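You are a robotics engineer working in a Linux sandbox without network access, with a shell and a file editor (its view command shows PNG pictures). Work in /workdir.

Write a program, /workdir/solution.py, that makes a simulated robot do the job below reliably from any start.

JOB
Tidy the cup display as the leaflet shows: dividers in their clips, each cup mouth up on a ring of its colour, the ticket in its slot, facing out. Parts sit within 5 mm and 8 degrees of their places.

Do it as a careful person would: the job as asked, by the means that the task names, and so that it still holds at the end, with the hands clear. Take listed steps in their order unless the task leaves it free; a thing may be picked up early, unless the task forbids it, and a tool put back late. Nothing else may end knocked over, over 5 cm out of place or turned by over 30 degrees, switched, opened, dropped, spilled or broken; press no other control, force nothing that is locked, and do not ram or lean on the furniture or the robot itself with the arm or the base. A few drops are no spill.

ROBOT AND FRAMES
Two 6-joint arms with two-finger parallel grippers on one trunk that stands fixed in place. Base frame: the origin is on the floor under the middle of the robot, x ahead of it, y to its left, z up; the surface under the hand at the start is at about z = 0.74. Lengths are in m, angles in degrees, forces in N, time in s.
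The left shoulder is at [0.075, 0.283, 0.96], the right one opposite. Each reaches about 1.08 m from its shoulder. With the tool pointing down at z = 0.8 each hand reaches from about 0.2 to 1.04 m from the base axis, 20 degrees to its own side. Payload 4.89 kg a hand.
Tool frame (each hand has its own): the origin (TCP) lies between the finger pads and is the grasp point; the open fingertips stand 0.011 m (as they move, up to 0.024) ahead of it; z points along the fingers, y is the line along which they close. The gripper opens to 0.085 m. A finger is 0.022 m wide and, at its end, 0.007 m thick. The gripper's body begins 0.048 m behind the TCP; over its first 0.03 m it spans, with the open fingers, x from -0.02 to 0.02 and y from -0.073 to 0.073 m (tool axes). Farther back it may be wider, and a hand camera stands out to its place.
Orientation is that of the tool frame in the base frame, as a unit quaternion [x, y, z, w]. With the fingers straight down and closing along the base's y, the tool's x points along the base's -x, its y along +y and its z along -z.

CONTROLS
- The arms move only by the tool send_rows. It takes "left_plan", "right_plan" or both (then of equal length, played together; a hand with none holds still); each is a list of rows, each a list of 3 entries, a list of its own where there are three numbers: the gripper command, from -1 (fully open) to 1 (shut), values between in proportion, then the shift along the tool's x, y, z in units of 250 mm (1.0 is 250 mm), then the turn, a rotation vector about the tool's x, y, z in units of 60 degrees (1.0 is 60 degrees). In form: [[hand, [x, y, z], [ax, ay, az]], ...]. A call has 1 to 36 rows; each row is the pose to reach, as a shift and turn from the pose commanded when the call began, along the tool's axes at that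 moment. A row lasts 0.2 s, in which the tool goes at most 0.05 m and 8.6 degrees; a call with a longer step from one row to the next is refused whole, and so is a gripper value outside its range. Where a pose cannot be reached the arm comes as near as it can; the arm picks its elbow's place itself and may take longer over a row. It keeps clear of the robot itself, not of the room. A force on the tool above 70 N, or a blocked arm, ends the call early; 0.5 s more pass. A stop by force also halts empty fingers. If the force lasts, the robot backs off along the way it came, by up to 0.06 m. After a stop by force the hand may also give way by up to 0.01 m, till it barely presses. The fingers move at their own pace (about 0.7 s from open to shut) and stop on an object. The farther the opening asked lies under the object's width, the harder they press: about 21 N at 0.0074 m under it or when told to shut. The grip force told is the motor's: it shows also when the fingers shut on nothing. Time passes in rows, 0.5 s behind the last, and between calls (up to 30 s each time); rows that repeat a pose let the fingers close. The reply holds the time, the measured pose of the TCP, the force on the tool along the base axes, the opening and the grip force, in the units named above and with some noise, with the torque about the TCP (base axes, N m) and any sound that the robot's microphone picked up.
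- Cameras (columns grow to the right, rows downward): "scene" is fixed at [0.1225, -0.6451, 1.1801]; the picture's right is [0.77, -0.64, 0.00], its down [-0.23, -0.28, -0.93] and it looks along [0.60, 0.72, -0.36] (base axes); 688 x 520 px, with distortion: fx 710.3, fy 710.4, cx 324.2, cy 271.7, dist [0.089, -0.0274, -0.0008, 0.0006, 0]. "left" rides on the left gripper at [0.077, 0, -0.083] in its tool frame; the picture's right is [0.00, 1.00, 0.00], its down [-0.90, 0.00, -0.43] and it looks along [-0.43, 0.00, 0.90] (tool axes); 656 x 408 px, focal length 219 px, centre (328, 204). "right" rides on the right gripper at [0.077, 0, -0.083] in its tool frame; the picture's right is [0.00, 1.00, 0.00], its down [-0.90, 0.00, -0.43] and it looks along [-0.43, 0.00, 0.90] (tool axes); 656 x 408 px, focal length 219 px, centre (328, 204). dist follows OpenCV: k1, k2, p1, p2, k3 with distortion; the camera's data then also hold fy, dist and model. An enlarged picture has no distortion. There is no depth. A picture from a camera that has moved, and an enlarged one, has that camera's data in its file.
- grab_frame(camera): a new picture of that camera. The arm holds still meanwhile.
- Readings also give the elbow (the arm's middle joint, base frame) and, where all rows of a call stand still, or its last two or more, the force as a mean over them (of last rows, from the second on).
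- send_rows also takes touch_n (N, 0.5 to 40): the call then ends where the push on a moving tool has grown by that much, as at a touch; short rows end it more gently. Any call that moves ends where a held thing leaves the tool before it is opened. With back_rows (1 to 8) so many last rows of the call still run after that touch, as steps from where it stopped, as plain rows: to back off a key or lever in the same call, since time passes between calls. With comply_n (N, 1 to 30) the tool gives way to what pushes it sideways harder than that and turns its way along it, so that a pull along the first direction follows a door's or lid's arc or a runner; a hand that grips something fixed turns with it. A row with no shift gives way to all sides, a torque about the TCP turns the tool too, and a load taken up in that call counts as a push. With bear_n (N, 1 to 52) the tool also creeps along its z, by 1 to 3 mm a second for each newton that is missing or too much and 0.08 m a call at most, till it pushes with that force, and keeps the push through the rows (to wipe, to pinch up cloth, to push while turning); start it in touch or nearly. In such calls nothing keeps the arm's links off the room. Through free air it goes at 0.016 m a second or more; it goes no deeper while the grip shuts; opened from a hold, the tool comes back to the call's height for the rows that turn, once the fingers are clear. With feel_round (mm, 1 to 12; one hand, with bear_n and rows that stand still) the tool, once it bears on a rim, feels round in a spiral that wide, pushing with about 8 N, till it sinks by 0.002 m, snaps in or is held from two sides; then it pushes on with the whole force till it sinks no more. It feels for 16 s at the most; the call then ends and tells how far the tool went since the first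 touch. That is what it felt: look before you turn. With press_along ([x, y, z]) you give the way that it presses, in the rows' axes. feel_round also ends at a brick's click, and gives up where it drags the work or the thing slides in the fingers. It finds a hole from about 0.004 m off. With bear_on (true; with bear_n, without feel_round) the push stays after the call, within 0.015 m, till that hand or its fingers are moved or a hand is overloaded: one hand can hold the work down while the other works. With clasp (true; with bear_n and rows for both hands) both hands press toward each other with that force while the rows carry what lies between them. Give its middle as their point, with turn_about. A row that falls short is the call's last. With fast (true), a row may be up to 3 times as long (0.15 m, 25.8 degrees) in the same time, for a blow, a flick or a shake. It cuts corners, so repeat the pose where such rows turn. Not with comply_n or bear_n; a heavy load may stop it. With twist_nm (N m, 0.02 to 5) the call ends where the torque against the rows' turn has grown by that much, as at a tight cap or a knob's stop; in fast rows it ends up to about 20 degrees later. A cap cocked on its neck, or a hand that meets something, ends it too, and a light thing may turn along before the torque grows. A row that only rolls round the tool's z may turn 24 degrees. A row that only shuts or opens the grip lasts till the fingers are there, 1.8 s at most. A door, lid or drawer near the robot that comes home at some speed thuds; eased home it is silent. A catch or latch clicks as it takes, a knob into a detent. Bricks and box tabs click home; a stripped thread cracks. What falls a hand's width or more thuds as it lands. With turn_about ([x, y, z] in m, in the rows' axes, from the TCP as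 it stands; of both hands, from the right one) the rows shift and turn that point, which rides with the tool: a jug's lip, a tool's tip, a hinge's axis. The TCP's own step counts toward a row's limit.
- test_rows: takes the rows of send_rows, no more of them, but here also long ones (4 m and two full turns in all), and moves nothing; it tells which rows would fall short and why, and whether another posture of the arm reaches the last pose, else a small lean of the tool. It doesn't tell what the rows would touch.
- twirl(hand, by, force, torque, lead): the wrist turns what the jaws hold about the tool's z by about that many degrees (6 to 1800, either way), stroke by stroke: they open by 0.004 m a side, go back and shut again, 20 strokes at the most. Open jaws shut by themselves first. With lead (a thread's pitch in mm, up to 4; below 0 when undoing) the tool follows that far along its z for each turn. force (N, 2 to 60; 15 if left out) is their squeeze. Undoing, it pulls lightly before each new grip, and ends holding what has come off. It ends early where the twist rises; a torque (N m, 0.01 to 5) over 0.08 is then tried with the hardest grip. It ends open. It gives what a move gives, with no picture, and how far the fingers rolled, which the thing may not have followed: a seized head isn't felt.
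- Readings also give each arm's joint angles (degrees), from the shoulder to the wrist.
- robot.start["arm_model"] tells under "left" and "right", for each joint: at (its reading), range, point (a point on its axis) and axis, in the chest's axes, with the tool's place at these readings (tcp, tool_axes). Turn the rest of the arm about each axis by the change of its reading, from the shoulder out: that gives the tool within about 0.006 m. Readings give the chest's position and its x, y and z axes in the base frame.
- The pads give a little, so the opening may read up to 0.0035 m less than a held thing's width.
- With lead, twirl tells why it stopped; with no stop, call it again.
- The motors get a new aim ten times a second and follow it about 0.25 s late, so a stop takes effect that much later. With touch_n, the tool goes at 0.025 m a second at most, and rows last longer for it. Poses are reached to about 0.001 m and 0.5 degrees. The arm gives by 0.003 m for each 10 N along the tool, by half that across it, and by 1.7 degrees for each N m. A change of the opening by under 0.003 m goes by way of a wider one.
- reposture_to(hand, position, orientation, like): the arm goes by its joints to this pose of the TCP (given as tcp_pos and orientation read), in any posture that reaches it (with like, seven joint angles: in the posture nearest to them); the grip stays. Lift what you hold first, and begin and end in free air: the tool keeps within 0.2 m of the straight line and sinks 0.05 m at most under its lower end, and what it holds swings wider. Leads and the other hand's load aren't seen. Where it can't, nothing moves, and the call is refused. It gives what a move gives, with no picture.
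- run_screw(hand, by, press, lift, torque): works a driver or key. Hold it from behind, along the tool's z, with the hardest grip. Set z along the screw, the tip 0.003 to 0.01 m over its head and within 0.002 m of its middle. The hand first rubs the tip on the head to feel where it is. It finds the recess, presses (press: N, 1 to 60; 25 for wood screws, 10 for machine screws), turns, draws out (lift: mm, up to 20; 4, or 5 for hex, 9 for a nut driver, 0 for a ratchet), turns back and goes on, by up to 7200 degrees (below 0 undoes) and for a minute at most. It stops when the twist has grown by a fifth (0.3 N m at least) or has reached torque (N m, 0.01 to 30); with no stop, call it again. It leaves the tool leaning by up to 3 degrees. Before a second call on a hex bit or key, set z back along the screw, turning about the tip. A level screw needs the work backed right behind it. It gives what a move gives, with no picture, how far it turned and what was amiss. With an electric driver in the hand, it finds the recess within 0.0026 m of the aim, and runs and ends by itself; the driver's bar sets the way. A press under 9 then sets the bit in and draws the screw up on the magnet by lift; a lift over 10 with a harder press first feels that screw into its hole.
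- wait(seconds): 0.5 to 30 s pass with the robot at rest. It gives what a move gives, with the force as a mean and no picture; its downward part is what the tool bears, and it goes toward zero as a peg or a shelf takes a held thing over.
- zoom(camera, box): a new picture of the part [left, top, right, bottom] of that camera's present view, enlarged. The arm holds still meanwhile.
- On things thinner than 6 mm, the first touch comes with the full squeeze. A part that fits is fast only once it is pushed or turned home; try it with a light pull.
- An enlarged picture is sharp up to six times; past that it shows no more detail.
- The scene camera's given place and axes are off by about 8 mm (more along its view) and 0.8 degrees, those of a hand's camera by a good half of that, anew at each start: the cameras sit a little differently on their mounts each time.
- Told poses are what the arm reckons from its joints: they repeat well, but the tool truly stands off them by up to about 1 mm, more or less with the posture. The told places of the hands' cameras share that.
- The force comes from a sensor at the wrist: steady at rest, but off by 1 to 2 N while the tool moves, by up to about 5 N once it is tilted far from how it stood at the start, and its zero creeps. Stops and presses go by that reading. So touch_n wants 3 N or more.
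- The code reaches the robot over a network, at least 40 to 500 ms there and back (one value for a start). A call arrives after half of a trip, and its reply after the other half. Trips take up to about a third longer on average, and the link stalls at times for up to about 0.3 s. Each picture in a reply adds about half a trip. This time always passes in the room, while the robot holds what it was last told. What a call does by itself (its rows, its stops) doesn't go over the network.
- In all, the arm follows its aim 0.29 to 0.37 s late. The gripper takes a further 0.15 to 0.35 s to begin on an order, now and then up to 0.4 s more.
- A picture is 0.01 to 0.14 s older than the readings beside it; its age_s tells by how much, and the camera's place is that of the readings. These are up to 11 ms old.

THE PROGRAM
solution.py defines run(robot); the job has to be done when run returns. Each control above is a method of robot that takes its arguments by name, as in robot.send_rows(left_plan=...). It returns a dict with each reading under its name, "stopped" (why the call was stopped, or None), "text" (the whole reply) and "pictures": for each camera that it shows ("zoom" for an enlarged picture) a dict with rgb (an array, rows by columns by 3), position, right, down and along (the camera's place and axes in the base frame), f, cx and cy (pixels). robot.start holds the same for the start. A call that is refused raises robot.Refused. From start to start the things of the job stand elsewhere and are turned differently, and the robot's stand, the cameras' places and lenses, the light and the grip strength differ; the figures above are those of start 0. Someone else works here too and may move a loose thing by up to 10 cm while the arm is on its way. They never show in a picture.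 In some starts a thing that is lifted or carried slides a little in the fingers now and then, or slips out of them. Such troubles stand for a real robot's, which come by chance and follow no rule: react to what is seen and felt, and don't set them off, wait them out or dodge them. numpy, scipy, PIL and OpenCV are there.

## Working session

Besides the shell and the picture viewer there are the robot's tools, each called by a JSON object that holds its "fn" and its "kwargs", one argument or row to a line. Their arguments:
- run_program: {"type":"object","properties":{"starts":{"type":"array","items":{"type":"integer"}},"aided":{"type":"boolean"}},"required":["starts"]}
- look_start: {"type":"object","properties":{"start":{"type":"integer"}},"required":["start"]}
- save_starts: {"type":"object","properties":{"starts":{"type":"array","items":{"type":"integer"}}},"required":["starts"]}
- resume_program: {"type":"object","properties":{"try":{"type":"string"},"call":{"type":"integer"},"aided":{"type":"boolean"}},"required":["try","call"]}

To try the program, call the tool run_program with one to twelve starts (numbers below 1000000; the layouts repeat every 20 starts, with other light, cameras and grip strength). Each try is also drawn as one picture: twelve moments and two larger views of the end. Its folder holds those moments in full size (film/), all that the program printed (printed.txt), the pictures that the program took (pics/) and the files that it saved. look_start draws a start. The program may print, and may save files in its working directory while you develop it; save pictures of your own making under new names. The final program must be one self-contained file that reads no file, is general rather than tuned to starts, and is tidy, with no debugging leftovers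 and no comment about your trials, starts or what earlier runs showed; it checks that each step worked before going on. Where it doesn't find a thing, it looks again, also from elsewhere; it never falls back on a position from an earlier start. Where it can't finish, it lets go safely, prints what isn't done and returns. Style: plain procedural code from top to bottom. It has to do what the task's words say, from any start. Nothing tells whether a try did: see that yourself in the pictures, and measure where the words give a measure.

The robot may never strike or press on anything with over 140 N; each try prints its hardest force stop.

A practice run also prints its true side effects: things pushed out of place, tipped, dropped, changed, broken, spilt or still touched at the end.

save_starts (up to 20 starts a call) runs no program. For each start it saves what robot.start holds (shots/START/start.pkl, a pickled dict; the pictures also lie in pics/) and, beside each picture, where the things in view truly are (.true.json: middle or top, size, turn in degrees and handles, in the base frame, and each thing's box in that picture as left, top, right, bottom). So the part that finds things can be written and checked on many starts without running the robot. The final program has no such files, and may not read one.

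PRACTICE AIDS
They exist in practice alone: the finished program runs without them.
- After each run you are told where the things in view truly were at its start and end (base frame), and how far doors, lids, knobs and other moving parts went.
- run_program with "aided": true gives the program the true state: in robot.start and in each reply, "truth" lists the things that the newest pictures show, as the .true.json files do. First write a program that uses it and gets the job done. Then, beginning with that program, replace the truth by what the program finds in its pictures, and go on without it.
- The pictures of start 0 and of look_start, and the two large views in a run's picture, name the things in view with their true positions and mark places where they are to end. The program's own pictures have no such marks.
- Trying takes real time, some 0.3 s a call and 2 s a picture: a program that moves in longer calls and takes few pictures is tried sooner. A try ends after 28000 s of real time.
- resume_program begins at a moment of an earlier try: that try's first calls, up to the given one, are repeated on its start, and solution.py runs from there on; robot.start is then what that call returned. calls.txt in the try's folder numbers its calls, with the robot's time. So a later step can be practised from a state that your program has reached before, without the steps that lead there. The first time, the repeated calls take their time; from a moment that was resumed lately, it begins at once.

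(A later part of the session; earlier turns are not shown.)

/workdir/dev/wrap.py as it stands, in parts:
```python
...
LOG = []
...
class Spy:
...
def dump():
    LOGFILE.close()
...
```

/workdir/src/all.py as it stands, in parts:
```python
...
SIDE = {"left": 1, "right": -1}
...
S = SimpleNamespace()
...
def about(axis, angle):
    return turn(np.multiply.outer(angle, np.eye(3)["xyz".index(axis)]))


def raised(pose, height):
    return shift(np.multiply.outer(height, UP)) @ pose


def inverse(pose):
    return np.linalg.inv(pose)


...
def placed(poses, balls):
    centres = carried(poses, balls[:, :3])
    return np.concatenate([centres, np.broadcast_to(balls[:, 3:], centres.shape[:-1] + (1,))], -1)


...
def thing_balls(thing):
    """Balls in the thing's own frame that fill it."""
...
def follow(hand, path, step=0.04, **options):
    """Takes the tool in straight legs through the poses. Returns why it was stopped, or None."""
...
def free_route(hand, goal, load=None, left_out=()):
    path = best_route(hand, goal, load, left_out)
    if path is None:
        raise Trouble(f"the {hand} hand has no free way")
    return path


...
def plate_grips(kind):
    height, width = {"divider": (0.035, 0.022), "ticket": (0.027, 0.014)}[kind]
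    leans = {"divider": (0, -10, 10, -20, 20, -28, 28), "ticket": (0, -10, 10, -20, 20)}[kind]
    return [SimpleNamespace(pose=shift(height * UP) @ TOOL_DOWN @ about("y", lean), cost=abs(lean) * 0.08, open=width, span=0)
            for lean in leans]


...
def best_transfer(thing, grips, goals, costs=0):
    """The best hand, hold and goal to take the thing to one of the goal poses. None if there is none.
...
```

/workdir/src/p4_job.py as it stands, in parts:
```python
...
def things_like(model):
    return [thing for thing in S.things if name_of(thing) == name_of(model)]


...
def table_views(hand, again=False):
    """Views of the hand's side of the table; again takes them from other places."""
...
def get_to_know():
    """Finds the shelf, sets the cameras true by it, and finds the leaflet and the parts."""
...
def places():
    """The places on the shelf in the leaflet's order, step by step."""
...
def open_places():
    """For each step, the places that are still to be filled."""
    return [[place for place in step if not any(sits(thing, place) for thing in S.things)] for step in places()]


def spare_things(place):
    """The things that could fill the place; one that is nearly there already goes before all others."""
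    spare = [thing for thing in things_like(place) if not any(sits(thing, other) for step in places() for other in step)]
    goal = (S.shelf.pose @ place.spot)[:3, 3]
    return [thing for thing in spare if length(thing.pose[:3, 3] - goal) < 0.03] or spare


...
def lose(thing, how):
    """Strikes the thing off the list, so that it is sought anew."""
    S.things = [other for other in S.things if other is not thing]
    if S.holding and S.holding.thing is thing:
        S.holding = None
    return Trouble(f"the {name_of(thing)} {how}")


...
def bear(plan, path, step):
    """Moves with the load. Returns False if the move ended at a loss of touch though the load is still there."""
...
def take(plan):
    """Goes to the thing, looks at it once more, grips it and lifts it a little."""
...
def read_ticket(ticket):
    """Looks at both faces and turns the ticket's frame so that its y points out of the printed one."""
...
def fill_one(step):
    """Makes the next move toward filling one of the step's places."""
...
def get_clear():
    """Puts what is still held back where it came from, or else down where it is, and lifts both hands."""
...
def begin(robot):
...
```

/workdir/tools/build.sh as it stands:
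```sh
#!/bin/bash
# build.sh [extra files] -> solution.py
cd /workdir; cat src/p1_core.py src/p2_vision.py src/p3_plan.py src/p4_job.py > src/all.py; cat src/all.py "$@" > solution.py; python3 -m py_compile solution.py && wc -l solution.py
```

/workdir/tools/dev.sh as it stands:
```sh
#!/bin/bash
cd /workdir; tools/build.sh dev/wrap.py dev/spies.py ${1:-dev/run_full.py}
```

```bash
cd /workdir; cat > dev/run_drop.py <<'E'
def drop(plan, rng):
    take(plan)
    load = placed(inverse(plan.hold), thing_balls(plan.thing))
    path = free_route(plan.hand, raised(plan.goal @ plan.hold, 0.02), load, [plan.thing])
    k = int(rng.uniform(0.08, 0.95) * len(path))
    bear(plan, path[:1], 0.025); bear(plan, path[1:k + 1], 0.03)
    S.width[plan.hand] = 0.012
    follow(plan.hand, [path[k], path[min(k + 1, len(path) - 1)], path[min(k + 1, len(path) - 1)]])
    lose(plan.thing, ''); get_clear()
    S.stage = 'dropped'
    first = len(LOG)
    for hand in SIDE: table_views(hand)
    key = 'divider' if plan.thing.kind == 'divider' else 'ticket'
    print('DROP', key, f'{k}/{len(path)}', 'call', S.robot.calls, 'views', first, len(LOG))
def run(robot):
    begin(Spy(robot))
    rng = np.random.default_rng(int(robot.start['pictures']['left']['rgb'].astype(int).sum()))
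    try:
        get_to_know()
        clips, slot = places()[0], places()[-1][0]
        ticket = things_like(slot)[0]
        read_ticket(ticket)
        drop(best_transfer(ticket, plate_grips('ticket'), S.shelf.pose @ slot.spot @ about('z', [0])), rng)
        if rng.random() < 0.5: fill_one(clips)
        place = open_places()[0][0]
        plans = [best_transfer(p, plate_grips('divider'), S.shelf.pose @ place.spot @ about('z', [0, 180])) for p in spare_things(place)]
        drop(max(filter(None, plans), key=lambda p: p.score), rng)
    except Exception:
        traceback.print_exc()
    dump()
E
tools/dev.sh dev/run_drop.py
```

```text
1579 solution.py
```

{"fn": "run_program", "kwargs": {
  "starts": [0,1,2,3,4,5,6,7,8,9,10,19],
  "aided": true
}}

```text
start 0: the program ran to its end; ended at 125 s after 46 calls; force stops 0; side effects: none; picture: runs/024_start0/film.png
truly, at the start (base frame, m): cup display shelf middle [0.678, 0.023, 0.766], turned -92.0 degrees; shelf divider middle [0.665, -0.25, 0.791], turned 0.0 degrees; shelf divider middle [0.665, -0.295, 0.791], turned 0.0 degrees; cup price ticket middle [0.645, -0.34, 0.767], turned -180.0 degrees; blue paper cup middle [0.478, 0.094, 0.765], turned -40.0 degrees; orange paper cup middle [0.518, 0.33, 0.771], turned 116.0 degrees; green paper cup middle [0.889, 0.31, 0.771], turned 8.0 degrees; blue paper cup middle [0.658, 0.346, 0.765], turned 179.0 degrees; orange paper cup middle [0.666, 0.214, 0.765], turned 26.0 degrees; green paper cup middle [0.742, 0.385, 0.765], turned -90.0 degrees; green paper cup middle [0.491, -0.097, 0.765], turned -118.0 degrees; blue paper cup middle [0.649, -0.16, 0.771], turned -16.0 degrees; orange paper cup middle [0.76, -0.179, 0.765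], turned 54.0 degrees; name plate middle [0.555, -0.51, 0.764], turned -90.0 degrees; cup display leaflet middle [0.921, 0.022, 0.873], turned -91.0 degrees
truly, at the end (base frame, m): cup display shelf middle [0.678, 0.023, 0.766], turned -92.0 degrees; shelf divider middle [0.665, -0.25, 0.791], turned 0.0 degrees; shelf divider middle [0.665, -0.295, 0.791], turned 0.0 degrees; cup price ticket middle [0.645, -0.34, 0.767], turned -180.0 degrees; blue paper cup middle [0.478, 0.094, 0.765], turned -40.0 degrees; orange paper cup middle [0.518, 0.33, 0.771], turned 116.0 degrees; green paper cup middle [0.889, 0.31, 0.771], turned 8.0 degrees; blue paper cup middle [0.658, 0.346, 0.765], turned 179.0 degrees; orange paper cup middle [0.666, 0.214, 0.765], turned 26.0 degrees; green paper cup middle [0.742, 0.385, 0.765], turned -90.0 degrees; green paper cup middle [0.491, -0.097, 0.765], turned -118.0 degrees; blue paper cup middle [0.649, -0.16, 0.771], turned -16.0 degrees; orange paper cup middle [0.76, -0.179, 0.765], turned 54.0 degrees; figure cassette middle [0.74, -0.54, 0.796], turned -90.0 degrees; top rail middle [0.645, -0.54, 0.758], turned -90.0 degrees; name plate middle [0.555, -0.51, 0.764], turned -90.0 degrees
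Traceback (most recent call last):
  File "solution.py", line 1571, in run
    read_ticket(ticket)
    ~~~~~~~~~~~^^^^^^^^
  File "solution.py", line 1530, in g
    r = f(*a, **k)
  File "solution.py", line 1334, in read_ticket
    raise Trouble("the ticket's print can't be made out")
<run_path>.Trouble: the ticket's print can't be made out

start 1: the program ran to its end; ended at 111 s after 48 calls; force stops 0; side effects: none; picture: runs/024_start1/film.png
truly, at the start (base frame, m): cup display shelf middle [0.686, -0.078, 0.766], turned -96.0 degrees; shelf divider middle [0.665, -0.35, 0.791], turned 0.0 degrees; shelf divider middle [0.665, -0.395, 0.791], turned 0.0 degrees; cup price ticket middle [0.645, -0.44, 0.767], turned -180.0 degrees; blue paper cup middle [0.466, 0.107, 0.765], turned -60.0 degrees; orange paper cup middle [0.442, 0.201, 0.771], turned 103.0 degrees; green paper cup middle [0.661, 0.125, 0.771], turned 85.0 degrees; blue paper cup middle [0.567, 0.235, 0.765], turned -153.0 degrees; orange paper cup middle [0.746, 0.132, 0.765], turned 14.0 degrees; green paper cup middle [0.772, 0.265, 0.765], turned -136.0 degrees; green paper cup middle [0.504, -0.277, 0.765], turned -88.0 degrees; blue paper cup middle [0.456, -0.053, 0.771], turned -135.0 degrees; orange paper cup middle [0.749, -0.282, 0.765], turned 43.0 degrees; name plate middle [0.555, -0.61, 0.764], turned -90.0 degrees; top rail middle [0.645, -0.64, 0.758], turned -90.0 degrees
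truly, at the end (base frame, m): cup display shelf middle [0.686, -0.078, 0.766], turned -96.0 degrees; shelf divider middle [0.665, -0.35, 0.791], turned 0.0 degrees; shelf divider middle [0.665, -0.395, 0.791], turned 0.0 degrees; cup price ticket middle [0.645, -0.44, 0.767], turned -180.0 degrees; blue paper cup middle [0.466, 0.107, 0.765], turned -60.0 degrees; orange paper cup middle [0.442, 0.201, 0.771], turned 103.0 degrees; green paper cup middle [0.661, 0.125, 0.771], turned 85.0 degrees; blue paper cup middle [0.567, 0.235, 0.765], turned -153.0 degrees; orange paper cup middle [0.746, 0.132, 0.765], turned 14.0 degrees; green paper cup middle [0.772, 0.265, 0.765], turned -136.0 degrees; green paper cup middle [0.504, -0.277, 0.765], turned -88.0 degrees; blue paper cup middle [0.456, -0.053, 0.771], turned -135.0 degrees; orange paper cup middle [0.749, -0.282, 0.765], turned 43.0 degrees; figure cassette middle [0.74, -0.64, 0.796], turned -90.0 degrees; top rail middle [0.645, -0.64, 0.758], turned -90.0 degrees; name plate middle [0.555, -0.61, 0.764], turned -90.0 degrees
Traceback (most recent call last):
  File "solution.py", line 1571, in run
    read_ticket(ticket)
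    ~~~~~~~~~~~^^^^^^^^
  File "solution.py", line 1530, in g
    r = f(*a, **k)
  File "solution.py", line 1334, in read_ticket
    raise Trouble("the ticket's print can't be made out")
<run_path>.Trouble: the ticket's print can't be made out

start 2: the program ran to its end; ended at 113 s after 46 calls; force stops 0; side effects: none; picture: runs/024_start2/film.png
truly, at the start (base frame, m): cup display shelf middle [0.647, 0.021, 0.766], turned -96.0 degrees; shelf divider middle [0.665, -0.25, 0.791], turned 0.0 degrees; shelf divider middle [0.665, -0.295, 0.791], turned 0.0 degrees; cup price ticket middle [0.645, -0.34, 0.767], turned -180.0 degrees; blue paper cup middle [0.584, 0.217, 0.765], turned -77.0 degrees; orange paper cup middle [0.491, 0.332, 0.771], turned 93.0 degrees; green paper cup middle [0.415, 0.059, 0.771], turned 75.0 degrees; blue paper cup middle [0.637, 0.315, 0.765], turned -136.0 degrees; orange paper cup middle [0.74, 0.222, 0.765], turned 18.0 degrees; green paper cup middle [0.748, 0.339, 0.765], turned -139.0 degrees; green paper cup middle [0.562, -0.196, 0.765], turned -104.0 degrees; blue paper cup middle [0.661, -0.172, 0.771], turned -23.0 degrees; orange paper cup middle [0.774, -0.179, 0.765], turned 87.0 degrees; cup display leaflet middle [0.926, 0.071, 0.873], turned -89.0 degrees; name plate middle [0.555, -0.51, 0.764], turned -90.0 degrees
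truly, at the end (base frame, m): cup display shelf middle [0.647, 0.021, 0.766], turned -96.0 degrees; shelf divider middle [0.665, -0.25, 0.791], turned 0.0 degrees; shelf divider middle [0.665, -0.295, 0.791], turned 0.0 degrees; cup price ticket middle [0.645, -0.34, 0.767], turned -180.0 degrees; blue paper cup middle [0.584, 0.217, 0.765], turned -77.0 degrees; orange paper cup middle [0.491, 0.332, 0.771], turned 93.0 degrees; green paper cup middle [0.415, 0.059, 0.771], turned 75.0 degrees; blue paper cup middle [0.637, 0.315, 0.765], turned -136.0 degrees; orange paper cup middle [0.74, 0.222, 0.765], turned 18.0 degrees; green paper cup middle [0.748, 0.339, 0.765], turned -139.0 degrees; green paper cup middle [0.562, -0.196, 0.765], turned -104.0 degrees; blue paper cup middle [0.661, -0.172, 0.771], turned -23.0 degrees; orange paper cup middle [0.774, -0.179, 0.765], turned 87.0 degrees; figure cassette middle [0.74, -0.54, 0.796], turned -90.0 degrees; top rail middle [0.645, -0.54, 0.758], turned -90.0 degrees; name plate middle [0.555, -0.51, 0.764], turned -90.0 degrees
Traceback (most recent call last):
  File "solution.py", line 1571, in run
    read_ticket(ticket)
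    ~~~~~~~~~~~^^^^^^^^
  File "solution.py", line 1530, in g
    r = f(*a, **k)
  File "solution.py", line 1334, in read_ticket
    raise Trouble("the ticket's print can't be made out")
<run_path>.Trouble: the ticket's print can't be made out

start 3: the program ran to its end; ended at 130 s after 46 calls; force stops 0; side effects: none; picture: runs/024_start3/film.png
truly, at the start (base frame, m): cup display shelf middle [0.609, -0.034, 0.766], turned -87.0 degrees; shelf divider middle [0.665, -0.3, 0.791], turned 0.0 degrees; shelf divider middle [0.665, -0.345, 0.791], turned 0.0 degrees; cup price ticket middle [0.645, -0.39, 0.767], turned -180.0 degrees; blue paper cup middle [0.512, 0.151, 0.765], turned -87.0 degrees; orange paper cup middle [0.496, 0.389, 0.771], turned 15.0 degrees; green paper cup middle [0.642, 0.16, 0.771], turned -52.0 degrees; blue paper cup middle [0.614, 0.297, 0.765], turned -129.0 degrees; orange paper cup middle [0.735, 0.16, 0.765], turned 2.0 degrees; green paper cup middle [0.829, 0.275, 0.765], turned -100.0 degrees; green paper cup middle [0.552, -0.231, 0.765], turned -112.0 degrees; blue paper cup middle [0.657, -0.22, 0.771], turned -20.0 degrees; orange paper cup middle [0.753, -0.221, 0.765], turned 93.0 degrees; figure cassette middle [0.74, -0.59, 0.796], turned -90.0 degrees; name plate middle [0.555, -0.56, 0.764], turned -90.0 degrees; top rail middle [0.645, -0.59, 0.758], turned -90.0 degrees
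truly, at the end (base frame, m): cup display shelf middle [0.609, -0.034, 0.766], turned -87.0 degrees; shelf divider middle [0.665, -0.3, 0.791], turned 0.0 degrees; shelf divider middle [0.665, -0.345, 0.791], turned 0.0 degrees; cup price ticket middle [0.645, -0.39, 0.767], turned -180.0 degrees; blue paper cup middle [0.512, 0.151, 0.765], turned -87.0 degrees; green paper cup middle [0.642, 0.16, 0.771], turned -52.0 degrees; blue paper cup middle [0.614, 0.297, 0.765], turned -129.0 degrees; orange paper cup middle [0.735, 0.16, 0.765], turned 2.0 degrees; green paper cup middle [0.829, 0.275, 0.765], turned -100.0 degrees; green paper cup middle [0.552, -0.231, 0.765], turned -112.0 degrees; blue paper cup middle [0.657, -0.22, 0.771], turned -20.0 degrees; orange paper cup middle [0.753, -0.221, 0.765], turned 93.0 degrees; figure cassette middle [0.74, -0.59, 0.796], turned -90.0 degrees; top rail middle [0.645, -0.59, 0.758], turned -90.0 degrees; name plate middle [0.555, -0.56, 0.764], turned -90.0 degrees; square pole middle [0.555, -0.68, 0.788], turned -90.0 degrees
Traceback (most recent call last):
  File "solution.py", line 1571, in run
    read_ticket(ticket)
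    ~~~~~~~~~~~^^^^^^^^
  File "solution.py", line 1530, in g
    r = f(*a, **k)
  File "solution.py", line 1334, in read_ticket
    raise Trouble("the ticket's print can't be made out")
<run_path>.Trouble: the ticket's print can't be made out

start 4: the program ran to its end; ended at 110 s after 46 calls; force stops 0; side effects: none; picture: runs/024_start4/film.png
truly, at the start (base frame, m): cup display shelf middle [0.738, -0.018, 0.766], turned -89.0 degrees; shelf divider middle [0.765, -0.3, 0.791], turned 0.0 degrees; shelf divider middle [0.765, -0.345, 0.791], turned 0.0 degrees; cup price ticket middle [0.745, -0.39, 0.767], turned -180.0 degrees; blue paper cup middle [0.662, 0.166, 0.765], turned -70.0 degrees; orange paper cup middle [0.546, 0.13, 0.771], turned -88.0 degrees; green paper cup middle [1.018, 0.293, 0.771], turned 149.0 degrees; blue paper cup middle [0.739, 0.287, 0.765], turned -170.0 degrees; orange paper cup middle [0.812, 0.167, 0.765], turned -18.0 degrees; green paper cup middle [0.877, 0.262, 0.765], turned -80.0 degrees; green paper cup middle [0.665, -0.245, 0.765], turned -85.0 degrees; blue paper cup middle [0.757, -0.235, 0.771], turned 175.0 degrees; orange paper cup middle [0.856, -0.21, 0.765], turned 78.0 degrees; name plate middle [0.655, -0.56, 0.764], turned -90.0 degrees; figure cassette middle [0.84, -0.59, 0.796], turned -90.0 degrees; top rail middle [0.745, -0.59, 0.758], turned -90.0 degrees
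truly, at the end (base frame, m): cup display shelf middle [0.738, -0.018, 0.766], turned -89.0 degrees; shelf divider middle [0.765, -0.3, 0.791], turned 0.0 degrees; shelf divider middle [0.765, -0.345, 0.791], turned 0.0 degrees; cup price ticket middle [0.745, -0.39, 0.767], turned -180.0 degrees; blue paper cup middle [0.662, 0.166, 0.765], turned -70.0 degrees; orange paper cup middle [0.546, 0.13, 0.771], turned -88.0 degrees; green paper cup middle [1.018, 0.293, 0.771], turned 149.0 degrees; blue paper cup middle [0.739, 0.287, 0.765], turned -170.0 degrees; orange paper cup middle [0.812, 0.167, 0.765], turned -18.0 degrees; green paper cup middle [0.877, 0.262, 0.765], turned -80.0 degrees; green paper cup middle [0.665, -0.245, 0.765], turned -85.0 degrees; blue paper cup middle [0.757, -0.235, 0.771], turned 175.0 degrees; orange paper cup middle [0.856, -0.21, 0.765], turned 78.0 degrees; figure cassette middle [0.84, -0.59, 0.796], turned -90.0 degrees; top rail middle [0.745, -0.59, 0.758], turned -90.0 degrees; name plate middle [0.655, -0.56, 0.764], turned -90.0 degrees
Traceback (most recent call last):
  File "solution.py", line 1571, in run
    read_ticket(ticket)
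    ~~~~~~~~~~~^^^^^^^^
  File "solution.py", line 1530, in g
    r = f(*a, **k)
  File "solution.py", line 1334, in read_ticket
    raise Trouble("the ticket's print can't be made out")
<run_path>.Trouble: the ticket's print can't be made out

start 5: the program ran to its end; ended at 132 s after 46 calls; force stops 0; side effects: none; picture: runs/024_start5/film.png
truly, at the start (base frame, m): cup display shelf middle [0.636, 0.084, 0.766], turned -92.0 degrees; shelf divider middle [0.665, -0.2, 0.791], turned 0.0 degrees; shelf divider middle [0.665, -0.245, 0.791], turned 0.0 degrees; cup price ticket middle [0.645, -0.29, 0.767], turned -180.0 degrees; blue paper cup middle [0.547, 0.26, 0.765], turned -91.0 degrees; orange paper cup middle [0.734, 0.525, 0.771], turned 12.0 degrees; green paper cup middle [0.544, 0.398, 0.771], turned 164.0 degrees; blue paper cup middle [0.663, 0.414, 0.765], turned -179.0 degrees; orange paper cup middle [0.706, 0.274, 0.765], turned 2.0 degrees; green paper cup middle [0.794, 0.401, 0.765], turned -111.0 degrees; green paper cup middle [0.45, -0.019, 0.765], turned -133.0 degrees; blue paper cup middle [0.543, -0.113, 0.771], turned -11.0 degrees; orange paper cup middle [0.684, -0.11, 0.765], turned 73.0 degrees
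truly, at the end (base frame, m): cup display shelf middle [0.636, 0.084, 0.766], turned -92.0 degrees; shelf divider middle [0.665, -0.2, 0.791], turned 0.0 degrees; shelf divider middle [0.665, -0.245, 0.791], turned 0.0 degrees; cup price ticket middle [0.645, -0.29, 0.767], turned -180.0 degrees; blue paper cup middle [0.547, 0.26, 0.765], turned -91.0 degrees; orange paper cup middle [0.734, 0.525, 0.771], turned 12.0 degrees; green paper cup middle [0.544, 0.398, 0.771], turned 164.0 degrees; blue paper cup middle [0.663, 0.414, 0.765], turned -179.0 degrees; orange paper cup middle [0.706, 0.274, 0.765], turned 2.0 degrees; green paper cup middle [0.794, 0.401, 0.765], turned -111.0 degrees; green paper cup middle [0.45, -0.019, 0.765], turned -133.0 degrees; blue paper cup middle [0.543, -0.113, 0.771], turned -11.0 degrees; orange paper cup middle [0.684, -0.11, 0.765], turned 73.0 degrees; figure cassette middle [0.74, -0.49, 0.796], turned -90.0 degrees; top rail middle [0.645, -0.49, 0.758], turned -90.0 degrees; name plate middle [0.555, -0.46, 0.764], turned -90.0 degrees
Traceback (most recent call last):
  File "solution.py", line 1571, in run
    read_ticket(ticket)
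    ~~~~~~~~~~~^^^^^^^^
  File "solution.py", line 1530, in g
    r = f(*a, **k)
  File "solution.py", line 1334, in read_ticket
    raise Trouble("the ticket's print can't be made out")
<run_path>.Trouble: the ticket's print can't be made out

start 6: the program ran to its end; ended at 121 s after 46 calls; force stops 0; side effects: none; picture: runs/024_start6/film.png
truly, at the start (base frame, m): cup display shelf middle [0.669, 0.014, 0.766], turned -89.0 degrees; shelf divider middle [0.665, -0.25, 0.791], turned 0.0 degrees; shelf divider middle [0.665, -0.295, 0.791], turned 0.0 degrees; cup price ticket middle [0.645, -0.34, 0.767], turned -180.0 degrees; blue paper cup middle [0.468, 0.16, 0.765], turned -37.0 degrees; orange paper cup middle [0.461, 0.33, 0.771], turned -91.0 degrees; green paper cup middle [0.648, 0.205, 0.771], turned -52.0 degrees; blue paper cup middle [0.66, 0.351, 0.765], turned -154.0 degrees; orange paper cup middle [0.745, 0.214, 0.765], turned -3.0 degrees; green paper cup middle [0.772, 0.345, 0.765], turned -140.0 degrees; green paper cup middle [0.621, -0.169, 0.765], turned -103.0 degrees; blue paper cup middle [0.412, -0.121, 0.771], turned 133.0 degrees; orange paper cup middle [0.749, -0.172, 0.765], turned 72.0 degrees
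truly, at the end (base frame, m): cup display shelf middle [0.669, 0.014, 0.766], turned -89.0 degrees; shelf divider middle [0.665, -0.25, 0.791], turned 0.0 degrees; shelf divider middle [0.665, -0.295, 0.791], turned 0.0 degrees; cup price ticket middle [0.645, -0.34, 0.767], turned -180.0 degrees; blue paper cup middle [0.468, 0.16, 0.765], turned -37.0 degrees; orange paper cup middle [0.461, 0.33, 0.771], turned -91.0 degrees; green paper cup middle [0.648, 0.205, 0.771], turned -52.0 degrees; blue paper cup middle [0.66, 0.351, 0.765], turned -154.0 degrees; orange paper cup middle [0.745, 0.214, 0.765], turned -3.0 degrees; green paper cup middle [0.772, 0.345, 0.765], turned -140.0 degrees; green paper cup middle [0.621, -0.169, 0.765], turned -103.0 degrees; blue paper cup middle [0.412, -0.121, 0.771], turned 133.0 degrees; orange paper cup middle [0.749, -0.172, 0.765], turned 72.0 degrees; figure cassette middle [0.74, -0.54, 0.796], turned -90.0 degrees; top rail middle [0.645, -0.54, 0.758], turned -90.0 degrees; name plate middle [0.555, -0.51, 0.764], turned -90.0 degrees
Traceback (most recent call last):
  File "solution.py", line 1571, in run
    read_ticket(ticket)
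    ~~~~~~~~~~~^^^^^^^^
  File "solution.py", line 1530, in g
    r = f(*a, **k)
  File "solution.py", line 1334, in read_ticket
    raise Trouble("the ticket's print can't be made out")
<run_path>.Trouble: the ticket's print can't be made out

start 7: the program ran to its end; ended at 172 s after 68 calls; force stops 0; side effects: none; picture: runs/024_start7/film.png
truly, at the start (base frame, m): cup display shelf middle [0.562, 0.113, 0.766], turned 178.0 degrees; shelf divider middle [0.665, -0.15, 0.791], turned 0.0 degrees; shelf divider middle [0.665, -0.195, 0.791], turned 0.0 degrees; cup price ticket middle [0.645, -0.24, 0.767], turned -180.0 degrees; blue paper cup middle [0.522, 0.299, 0.765], turned -61.0 degrees; orange paper cup middle [0.409, 0.417, 0.771], turned 127.0 degrees; green paper cup middle [0.664, 0.306, 0.771], turned -63.0 degrees; blue paper cup middle [0.658, 0.433, 0.765], turned -174.0 degrees; orange paper cup middle [0.77, 0.317, 0.765], turned -10.0 degrees; green paper cup middle [0.829, 0.448, 0.765], turned -93.0 degrees; green paper cup middle [0.511, -0.082, 0.765], turned -114.0 degrees; blue paper cup middle [0.655, -0.077, 0.771], turned 163.0 degrees; orange paper cup middle [0.768, -0.052, 0.765], turned 86.0 degrees; name plate middle [0.555, -0.41, 0.764], turned -90.0 degrees; cup display leaflet middle [0.926, 0.142, 0.873], turned -90.0 degrees
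truly, at the end (base frame, m): cup display shelf middle [0.562, 0.113, 0.766], turned 178.0 degrees; shelf divider middle [0.665, -0.15, 0.791], turned 0.0 degrees; shelf divider middle [0.665, -0.195, 0.791], turned 0.0 degrees; cup price ticket middle [0.645, -0.24, 0.767], turned -180.0 degrees; blue paper cup middle [0.522, 0.299, 0.765], turned -61.0 degrees; orange paper cup middle [0.409, 0.417, 0.771], turned 127.0 degrees; green paper cup middle [0.664, 0.306, 0.771], turned -63.0 degrees; blue paper cup middle [0.658, 0.433, 0.765], turned -174.0 degrees; orange paper cup middle [0.77, 0.317, 0.765], turned -10.0 degrees; green paper cup middle [0.829, 0.448, 0.765], turned -93.0 degrees; green paper cup middle [0.511, -0.082, 0.765], turned -114.0 degrees; blue paper cup middle [0.655, -0.077, 0.771], turned 163.0 degrees; orange paper cup middle [0.768, -0.052, 0.765], turned 86.0 degrees; figure cassette middle [0.74, -0.44, 0.796], turned -90.0 degrees; top rail middle [0.645, -0.44, 0.758], turned -90.0 degrees; name plate middle [0.555, -0.41, 0.764], turned -90.0 degrees
Traceback (most recent call last):
  File "solution.py", line 1571, in run
    read_ticket(ticket)
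    ~~~~~~~~~~~^^^^^^^^
  File "solution.py", line 1530, in g
    r = f(*a, **k)
  File "solution.py", line 1334, in read_ticket
    raise Trouble("the ticket's print can't be made out")
<run_path>.Trouble: the ticket's print can't be made out

start 8: the program ran to its end; ended at 130 s after 46 calls; force stops 0; side effects: none; picture: runs/024_start8/film.png
truly, at the start (base frame, m): cup display shelf middle [0.647, 0.087, 0.766], turned -88.0 degrees; shelf divider middle [0.665, -0.2, 0.791], turned 0.0 degrees; shelf divider middle [0.665, -0.245, 0.791], turned 0.0 degrees; cup price ticket middle [0.645, -0.29, 0.767], turned -180.0 degrees; blue paper cup middle [0.613, 0.273, 0.765], turned -80.0 degrees; orange paper cup middle [0.381, 0.159, 0.771], turned 12.0 degrees; green paper cup middle [0.387, 0.27, 0.771], turned -178.0 degrees; blue paper cup middle [0.619, 0.392, 0.765], turned -156.0 degrees; orange paper cup middle [0.724, 0.283, 0.765], turned 11.0 degrees; green paper cup middle [0.748, 0.419, 0.765], turned -115.0 degrees; green paper cup middle [0.598, -0.149, 0.765], turned -84.0 degrees; blue paper cup middle [0.866, -0.215, 0.771], turned 20.0 degrees; orange paper cup middle [0.694, -0.117, 0.765], turned 110.0 degrees; name plate middle [0.555, -0.46, 0.764], turned -90.0 degrees; figure cassette middle [0.74, -0.49, 0.796], turned -90.0 degrees; top rail middle [0.645, -0.49, 0.758], turned -90.0 degrees
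truly, at the end (base frame, m): cup display shelf middle [0.647, 0.087, 0.766], turned -88.0 degrees; shelf divider middle [0.665, -0.2, 0.791], turned 0.0 degrees; shelf divider middle [0.665, -0.245, 0.791], turned 0.0 degrees; cup price ticket middle [0.645, -0.29, 0.767], turned -180.0 degrees; blue paper cup middle [0.613, 0.273, 0.765], turned -80.0 degrees; orange paper cup middle [0.381, 0.159, 0.771], turned 12.0 degrees; green paper cup middle [0.387, 0.27, 0.771], turned -178.0 degrees; blue paper cup middle [0.619, 0.392, 0.765], turned -156.0 degrees; orange paper cup middle [0.724, 0.283, 0.765], turned 11.0 degrees; green paper cup middle [0.748, 0.419, 0.765], turned -115.0 degrees; green paper cup middle [0.598, -0.149, 0.765], turned -84.0 degrees; blue paper cup middle [0.866, -0.215, 0.771], turned 20.0 degrees; orange paper cup middle [0.694, -0.117, 0.765], turned 110.0 degrees; figure cassette middle [0.74, -0.49, 0.796], turned -90.0 degrees; top rail middle [0.645, -0.49, 0.758], turned -90.0 degrees; name plate middle [0.555, -0.46, 0.764], turned -90.0 degrees
Traceback (most recent call last):
  File "solution.py", line 1571, in run
    read_ticket(ticket)
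    ~~~~~~~~~~~^^^^^^^^
  File "solution.py", line 1530, in g
    r = f(*a, **k)
  File "solution.py", line 1334, in read_ticket
    raise Trouble("the ticket's print can't be made out")
<run_path>.Trouble: the ticket's print can't be made out

start 9: the program ran to its end; ended at 112 s after 46 calls; force stops 0; side effects: none; picture: runs/024_start9/film.png
truly, at the start (base frame, m): cup display shelf middle [0.621, 0.021, 0.766], turned -89.0 degrees; shelf divider middle [0.665, -0.25, 0.791], turned 0.0 degrees; shelf divider middle [0.665, -0.295, 0.791], turned 0.0 degrees; cup price ticket middle [0.645, -0.34, 0.767], turned -180.0 degrees; blue paper cup middle [0.524, 0.204, 0.765], turned -92.0 degrees; orange paper cup middle [0.445, 0.363, 0.771], turned 45.0 degrees; green paper cup middle [0.659, 0.213, 0.771], turned -51.0 degrees; blue paper cup middle [0.536, 0.339, 0.765], turned -174.0 degrees; orange paper cup middle [0.755, 0.209, 0.765], turned 26.0 degrees; green paper cup middle [0.8, 0.323, 0.765], turned -141.0 degrees; green paper cup middle [0.556, -0.177, 0.765], turned -97.0 degrees; blue paper cup middle [0.667, -0.165, 0.771], turned -20.0 degrees; orange paper cup middle [0.762, -0.175, 0.765], turned 80.0 degrees; name plate middle [0.555, -0.51, 0.764], turned -90.0 degrees; figure cassette middle [0.74, -0.54, 0.796], turned -90.0 degrees; top rail middle [0.645, -0.54, 0.758], turned -90.0 degrees
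truly, at the end (base frame, m): cup display shelf middle [0.621, 0.021, 0.766], turned -89.0 degrees; shelf divider middle [0.665, -0.25, 0.791], turned 0.0 degrees; shelf divider middle [0.665, -0.295, 0.791], turned 0.0 degrees; cup price ticket middle [0.645, -0.34, 0.767], turned -180.0 degrees; blue paper cup middle [0.524, 0.204, 0.765], turned -92.0 degrees; orange paper cup middle [0.445, 0.363, 0.771], turned 45.0 degrees; green paper cup middle [0.659, 0.213, 0.771], turned -51.0 degrees; blue paper cup middle [0.536, 0.339, 0.765], turned -174.0 degrees; orange paper cup middle [0.755, 0.209, 0.765], turned 26.0 degrees; green paper cup middle [0.8, 0.323, 0.765], turned -141.0 degrees; green paper cup middle [0.556, -0.177, 0.765], turned -97.0 degrees; blue paper cup middle [0.667, -0.165, 0.771], turned -20.0 degrees; orange paper cup middle [0.762, -0.175, 0.765], turned 80.0 degrees; figure cassette middle [0.74, -0.54, 0.796], turned -90.0 degrees; top rail middle [0.645, -0.54, 0.758], turned -90.0 degrees; name plate middle [0.555, -0.51, 0.764], turned -90.0 degrees
Traceback (most recent call last):
  File "solution.py", line 1571, in run
    read_ticket(ticket)
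    ~~~~~~~~~~~^^^^^^^^
  File "solution.py", line 1530, in g
    r = f(*a, **k)
  File "solution.py", line 1334, in read_ticket
    raise Trouble("the ticket's print can't be made out")
<run_path>.Trouble: the ticket's print can't be made out

start 10: the program ran to its end; ended at 114 s after 46 calls; force stops 0; side effects: none; picture: runs/024_start10/film.png
truly, at the start (base frame, m): cup display shelf middle [0.614, 0.015, 0.766], turned -88.0 degrees; shelf divider middle [0.665, -0.25, 0.791], turned 0.0 degrees; shelf divider middle [0.665, -0.295, 0.791], turned 0.0 degrees; cup price ticket middle [0.645, -0.34, 0.767], turned -180.0 degrees; blue paper cup middle [0.521, 0.219, 0.765], turned -41.0 degrees; orange paper cup middle [0.528, 0.327, 0.771], turned 118.0 degrees; green paper cup middle [0.663, 0.21, 0.771], turned -50.0 degrees; blue paper cup middle [0.641, 0.354, 0.765], turned -149.0 degrees; orange paper cup middle [0.767, 0.23, 0.765], turned -20.0 degrees; green paper cup middle [0.786, 0.357, 0.765], turned -137.0 degrees; green paper cup middle [0.428, -0.122, 0.765], turned -71.0 degrees; blue paper cup middle [0.648, -0.173, 0.771], turned -22.0 degrees; orange paper cup middle [0.743, -0.198, 0.765], turned 78.0 degrees; name plate middle [0.555, -0.51, 0.764], turned -90.0 degrees; figure cassette middle [0.74, -0.54, 0.796], turned -90.0 degrees; top rail middle [0.645, -0.54, 0.758], turned -90.0 degrees
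truly, at the end (base frame, m): cup display shelf middle [0.614, 0.015, 0.766], turned -88.0 degrees; shelf divider middle [0.665, -0.25, 0.791], turned 0.0 degrees; shelf divider middle [0.665, -0.295, 0.791], turned 0.0 degrees; cup price ticket middle [0.645, -0.34, 0.767], turned -180.0 degrees; green paper cup middle [0.663, 0.21, 0.771], turned -50.0 degrees; blue paper cup middle [0.641, 0.354, 0.765], turned -149.0 degrees; orange paper cup middle [0.767, 0.23, 0.765], turned -20.0 degrees; green paper cup middle [0.786, 0.357, 0.765], turned -137.0 degrees; green paper cup middle [0.428, -0.122, 0.765], turned -71.0 degrees; blue paper cup middle [0.648, -0.173, 0.771], turned -22.0 degrees; orange paper cup middle [0.743, -0.198, 0.765], turned 78.0 degrees; figure cassette middle [0.74, -0.54, 0.796], turned -90.0 degrees; top rail middle [0.645, -0.54, 0.758], turned -90.0 degrees; name plate middle [0.555, -0.51, 0.764], turned -90.0 degrees; square pole middle [0.555, -0.63, 0.788], turned -90.0 degrees; price stand foot middle [0.655, -0.78, 0.766], turned -90.0 degrees
Traceback (most recent call last):
  File "solution.py", line 1571, in run
    read_ticket(ticket)
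    ~~~~~~~~~~~^^^^^^^^
  File "solution.py", line 1530, in g
    r = f(*a, **k)
  File "solution.py", line 1334, in read_ticket
    raise Trouble("the ticket's print can't be made out")
<run_path>.Trouble: the ticket's print can't be made out

start 19: the program ran to its end; ended at 130 s after 46 calls; force stops 0; side effects: none; picture: runs/024_start19/film.png
truly, at the start (base frame, m): cup display shelf middle [0.605, 0.022, 0.766], turned 93.0 degrees; shelf divider middle [0.665, -0.25, 0.791], turned 0.0 degrees; shelf divider middle [0.665, -0.295, 0.791], turned 0.0 degrees; cup price ticket middle [0.645, -0.34, 0.767], turned -180.0 degrees; blue paper cup middle [0.545, 0.26, 0.765], turned -65.0 degrees; orange paper cup middle [0.541, 0.373, 0.771], turned 101.0 degrees; green paper cup middle [0.656, 0.212, 0.771], turned -45.0 degrees; blue paper cup middle [0.652, 0.341, 0.765], turned -173.0 degrees; orange paper cup middle [0.748, 0.228, 0.765], turned 7.0 degrees; green paper cup middle [0.843, 0.311, 0.765], turned -107.0 degrees; green paper cup middle [0.564, -0.184, 0.765], turned -90.0 degrees; blue paper cup middle [0.664, -0.163, 0.771], turned -25.0 degrees; orange paper cup middle [0.758, -0.17, 0.765], turned 80.0 degrees; cup display leaflet middle [0.913, -0.017, 0.873], turned -89.0 degrees; figure cassette middle [0.74, -0.54, 0.796], turned -90.0 degrees; name plate middle [0.555, -0.51, 0.764], turned -90.0 degrees
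truly, at the end (base frame, m): cup display shelf middle [0.605, 0.022, 0.766], turned 93.0 degrees; shelf divider middle [0.665, -0.25, 0.791], turned 0.0 degrees; shelf divider middle [0.665, -0.295, 0.791], turned 0.0 degrees; cup price ticket middle [0.645, -0.34, 0.767], turned -180.0 degrees; blue paper cup middle [0.545, 0.26, 0.765], turned -65.0 degrees; orange paper cup middle [0.541, 0.373, 0.771], turned 101.0 degrees; green paper cup middle [0.656, 0.212, 0.771], turned -45.0 degrees; blue paper cup middle [0.652, 0.341, 0.765], turned -173.0 degrees; orange paper cup middle [0.748, 0.228, 0.765], turned 7.0 degrees; green paper cup middle [0.843, 0.311, 0.765], turned -107.0 degrees; green paper cup middle [0.564, -0.184, 0.765], turned -90.0 degrees; blue paper cup middle [0.664, -0.163, 0.771], turned -25.0 degrees; orange paper cup middle [0.758, -0.17, 0.765], turned 80.0 degrees; figure cassette middle [0.74, -0.54, 0.796], turned -90.0 degrees; top rail middle [0.645, -0.54, 0.758], turned -90.0 degrees; name plate middle [0.555, -0.51, 0.764], turned -90.0 degrees
Traceback (most recent call last):
  File "solution.py", line 1571, in run
    read_ticket(ticket)
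    ~~~~~~~~~~~^^^^^^^^
  File "solution.py", line 1530, in g
    r = f(*a, **k)
  File "solution.py", line 1334, in read_ticket
    raise Trouble("the ticket's print can't be made out")
<run_path>.Trouble: the ticket's print can't be made out
```

```bash
cd /workdir; python3 - <<'E'
s=open('dev/run_drop.py').read()
a=s.index("        clips, slot ="); b=s.index("    except Exception")
s=s[:a]+'''        clips, slot = places()[0], places()[-1][0]
        ticket = things_like(slot)[0]
        ticket.pose = ticket.pose @ about('z', 0 if ticket.pose[1, 1] > 0 else 180)
        second = rng.random() < 0.5
        if second: fill_one(clips)
        place = open_places()[0][0]
        plans = [best_transfer(p, plate_grips('divider'), S.shelf.pose @ place.spot @ about('z', [0, 180])) for p in spare_things(place)]
        drop(max(filter(None, plans), key=lambda p: p.score), rng)
        plan = best_transfer(ticket, plate_grips('ticket'), S.shelf.pose @ slot.spot @ about('z', [0]))
        if plan and second: drop(plan, rng)
'''+s[b:]
s=s.replace("traceback.print_exc()","print(traceback.format_exc(limit=-1))")
open('dev/run_drop.py','w').write(s)
E
tools/dev.sh dev/run_drop.py
```

```text
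1581 solution.py
```

{"fn": "run_program", "kwargs": {
  "starts": [0,2],
  "aided": true
}}

```text
start 0: the program ran to its end; ended at 190 s after 75 calls; force stops 0; side effects: none; picture: runs/025_start0/film.png
truly, at the start (base frame, m): cup display shelf middle [0.678, 0.023, 0.766], turned -92.0 degrees; shelf divider middle [0.665, -0.25, 0.791], turned 0.0 degrees; shelf divider middle [0.665, -0.295, 0.791], turned 0.0 degrees; cup price ticket middle [0.645, -0.34, 0.767], turned -180.0 degrees; blue paper cup middle [0.478, 0.094, 0.765], turned -40.0 degrees; orange paper cup middle [0.518, 0.33, 0.771], turned 116.0 degrees; green paper cup middle [0.889, 0.31, 0.771], turned 8.0 degrees; blue paper cup middle [0.658, 0.346, 0.765], turned 179.0 degrees; orange paper cup middle [0.666, 0.214, 0.765], turned 26.0 degrees; green paper cup middle [0.742, 0.385, 0.765], turned -90.0 degrees; green paper cup middle [0.491, -0.097, 0.765], turned -118.0 degrees; blue paper cup middle [0.649, -0.16, 0.771], turned -16.0 degrees; orange paper cup middle [0.76, -0.179, 0.765], turned 54.0 degrees; name plate middle [0.555, -0.51, 0.764], turned -90.0 degrees; cup display leaflet middle [0.921, 0.022, 0.873], turned -91.0 degrees
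truly, at the end (base frame, m): cup display shelf middle [0.678, 0.023, 0.766], turned -92.0 degrees; shelf divider middle [0.686, 0.102, 0.777], turned -9.0 degrees; shelf divider middle [0.665, -0.295, 0.791], turned 0.0 degrees; cup price ticket middle [0.645, -0.34, 0.767], turned -180.0 degrees; blue paper cup middle [0.478, 0.094, 0.765], turned -40.0 degrees; orange paper cup middle [0.518, 0.33, 0.771], turned 116.0 degrees; green paper cup middle [0.889, 0.31, 0.771], turned 8.0 degrees; blue paper cup middle [0.658, 0.346, 0.765], turned 179.0 degrees; orange paper cup middle [0.666, 0.214, 0.765], turned 26.0 degrees; green paper cup middle [0.742, 0.385, 0.765], turned -90.0 degrees; green paper cup middle [0.491, -0.097, 0.765], turned -118.0 degrees; blue paper cup middle [0.649, -0.16, 0.771], turned -16.0 degrees; orange paper cup middle [0.76, -0.179, 0.765], turned 54.0 degrees; display hook middle [0.534, 0.761, 0.779], turned -90.0 degrees; figure cassette middle [0.74, -0.54, 0.796], turned -90.0 degrees; cup display leaflet middle [0.921, 0.022, 0.873], turned -91.0 degrees
DROP divider 12/17 call 75 views 23 33

start 2: the program ran to its end; ended at 206 s after 99 calls; force stops 0; side effects: none; picture: runs/025_start2/film.png
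truly, at the start (base frame, m): cup display shelf middle [0.647, 0.021, 0.766], turned -96.0 degrees; shelf divider middle [0.665, -0.25, 0.791], turned 0.0 degrees; shelf divider middle [0.665, -0.295, 0.791], turned 0.0 degrees; cup price ticket middle [0.645, -0.34, 0.767], turned -180.0 degrees; blue paper cup middle [0.584, 0.217, 0.765], turned -77.0 degrees; orange paper cup middle [0.491, 0.332, 0.771], turned 93.0 degrees; green paper cup middle [0.415, 0.059, 0.771], turned 75.0 degrees; blue paper cup middle [0.637, 0.315, 0.765], turned -136.0 degrees; orange paper cup middle [0.74, 0.222, 0.765], turned 18.0 degrees; green paper cup middle [0.748, 0.339, 0.765], turned -139.0 degrees; green paper cup middle [0.562, -0.196, 0.765], turned -104.0 degrees; blue paper cup middle [0.661, -0.172, 0.771], turned -23.0 degrees; orange paper cup middle [0.774, -0.179, 0.765], turned 87.0 degrees; cup display leaflet middle [0.926, 0.071, 0.873], turned -89.0 degrees; name plate middle [0.555, -0.51, 0.764], turned -90.0 degrees
truly, at the end (base frame, m): cup display shelf middle [0.647, 0.021, 0.766], turned -96.0 degrees; shelf divider middle [0.669, 0.13, 0.797], turned -6.0 degrees; shelf divider middle [0.636, -0.149, 0.741], turned -7.0 degrees; cup price ticket middle [0.645, -0.34, 0.767], turned -180.0 degrees; blue paper cup middle [0.584, 0.217, 0.765], turned -77.0 degrees; orange paper cup middle [0.491, 0.332, 0.771], turned 93.0 degrees; green paper cup middle [0.415, 0.059, 0.771], turned 75.0 degrees; blue paper cup middle [0.637, 0.315, 0.765], turned -136.0 degrees; orange paper cup middle [0.74, 0.222, 0.765], turned 18.0 degrees; green paper cup middle [0.748, 0.339, 0.765], turned -139.0 degrees; green paper cup middle [0.559, -0.208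, 0.765], turned -86.0 degrees; blue paper cup middle [0.625, -0.206, 0.773], turned -31.0 degrees; orange paper cup middle [0.774, -0.179, 0.765], turned 87.0 degrees; name plate middle [0.555, -0.51, 0.764], turned -90.0 degrees; top rail middle [0.645, -0.54, 0.758], turned -90.0 degrees; figure cassette middle [0.74, -0.54, 0.796], turned -90.0 degrees
DROP divider 8/10 call 97 views 30 40
Traceback (most recent call last):
  File "solution.py", line 1171, in check_scene
    raise Trouble(f"a {name_of(cup)} is not where it was")
<run_path>.Trouble: a blue cup is not where it was
```

```bash
cd /workdir; python3 - <<'E'
s=open('dev/run_drop.py').read()
s=s.replace("        plan = best_transfer(ticket,","        A_check = globals().__setitem__('check_scene', lambda *a: None)\n        plan = best_transfer(ticket,")
open('dev/run_drop.py','w').write(s)
E
tools/dev.sh dev/run_drop.py
```

```text
1582 solution.py
```

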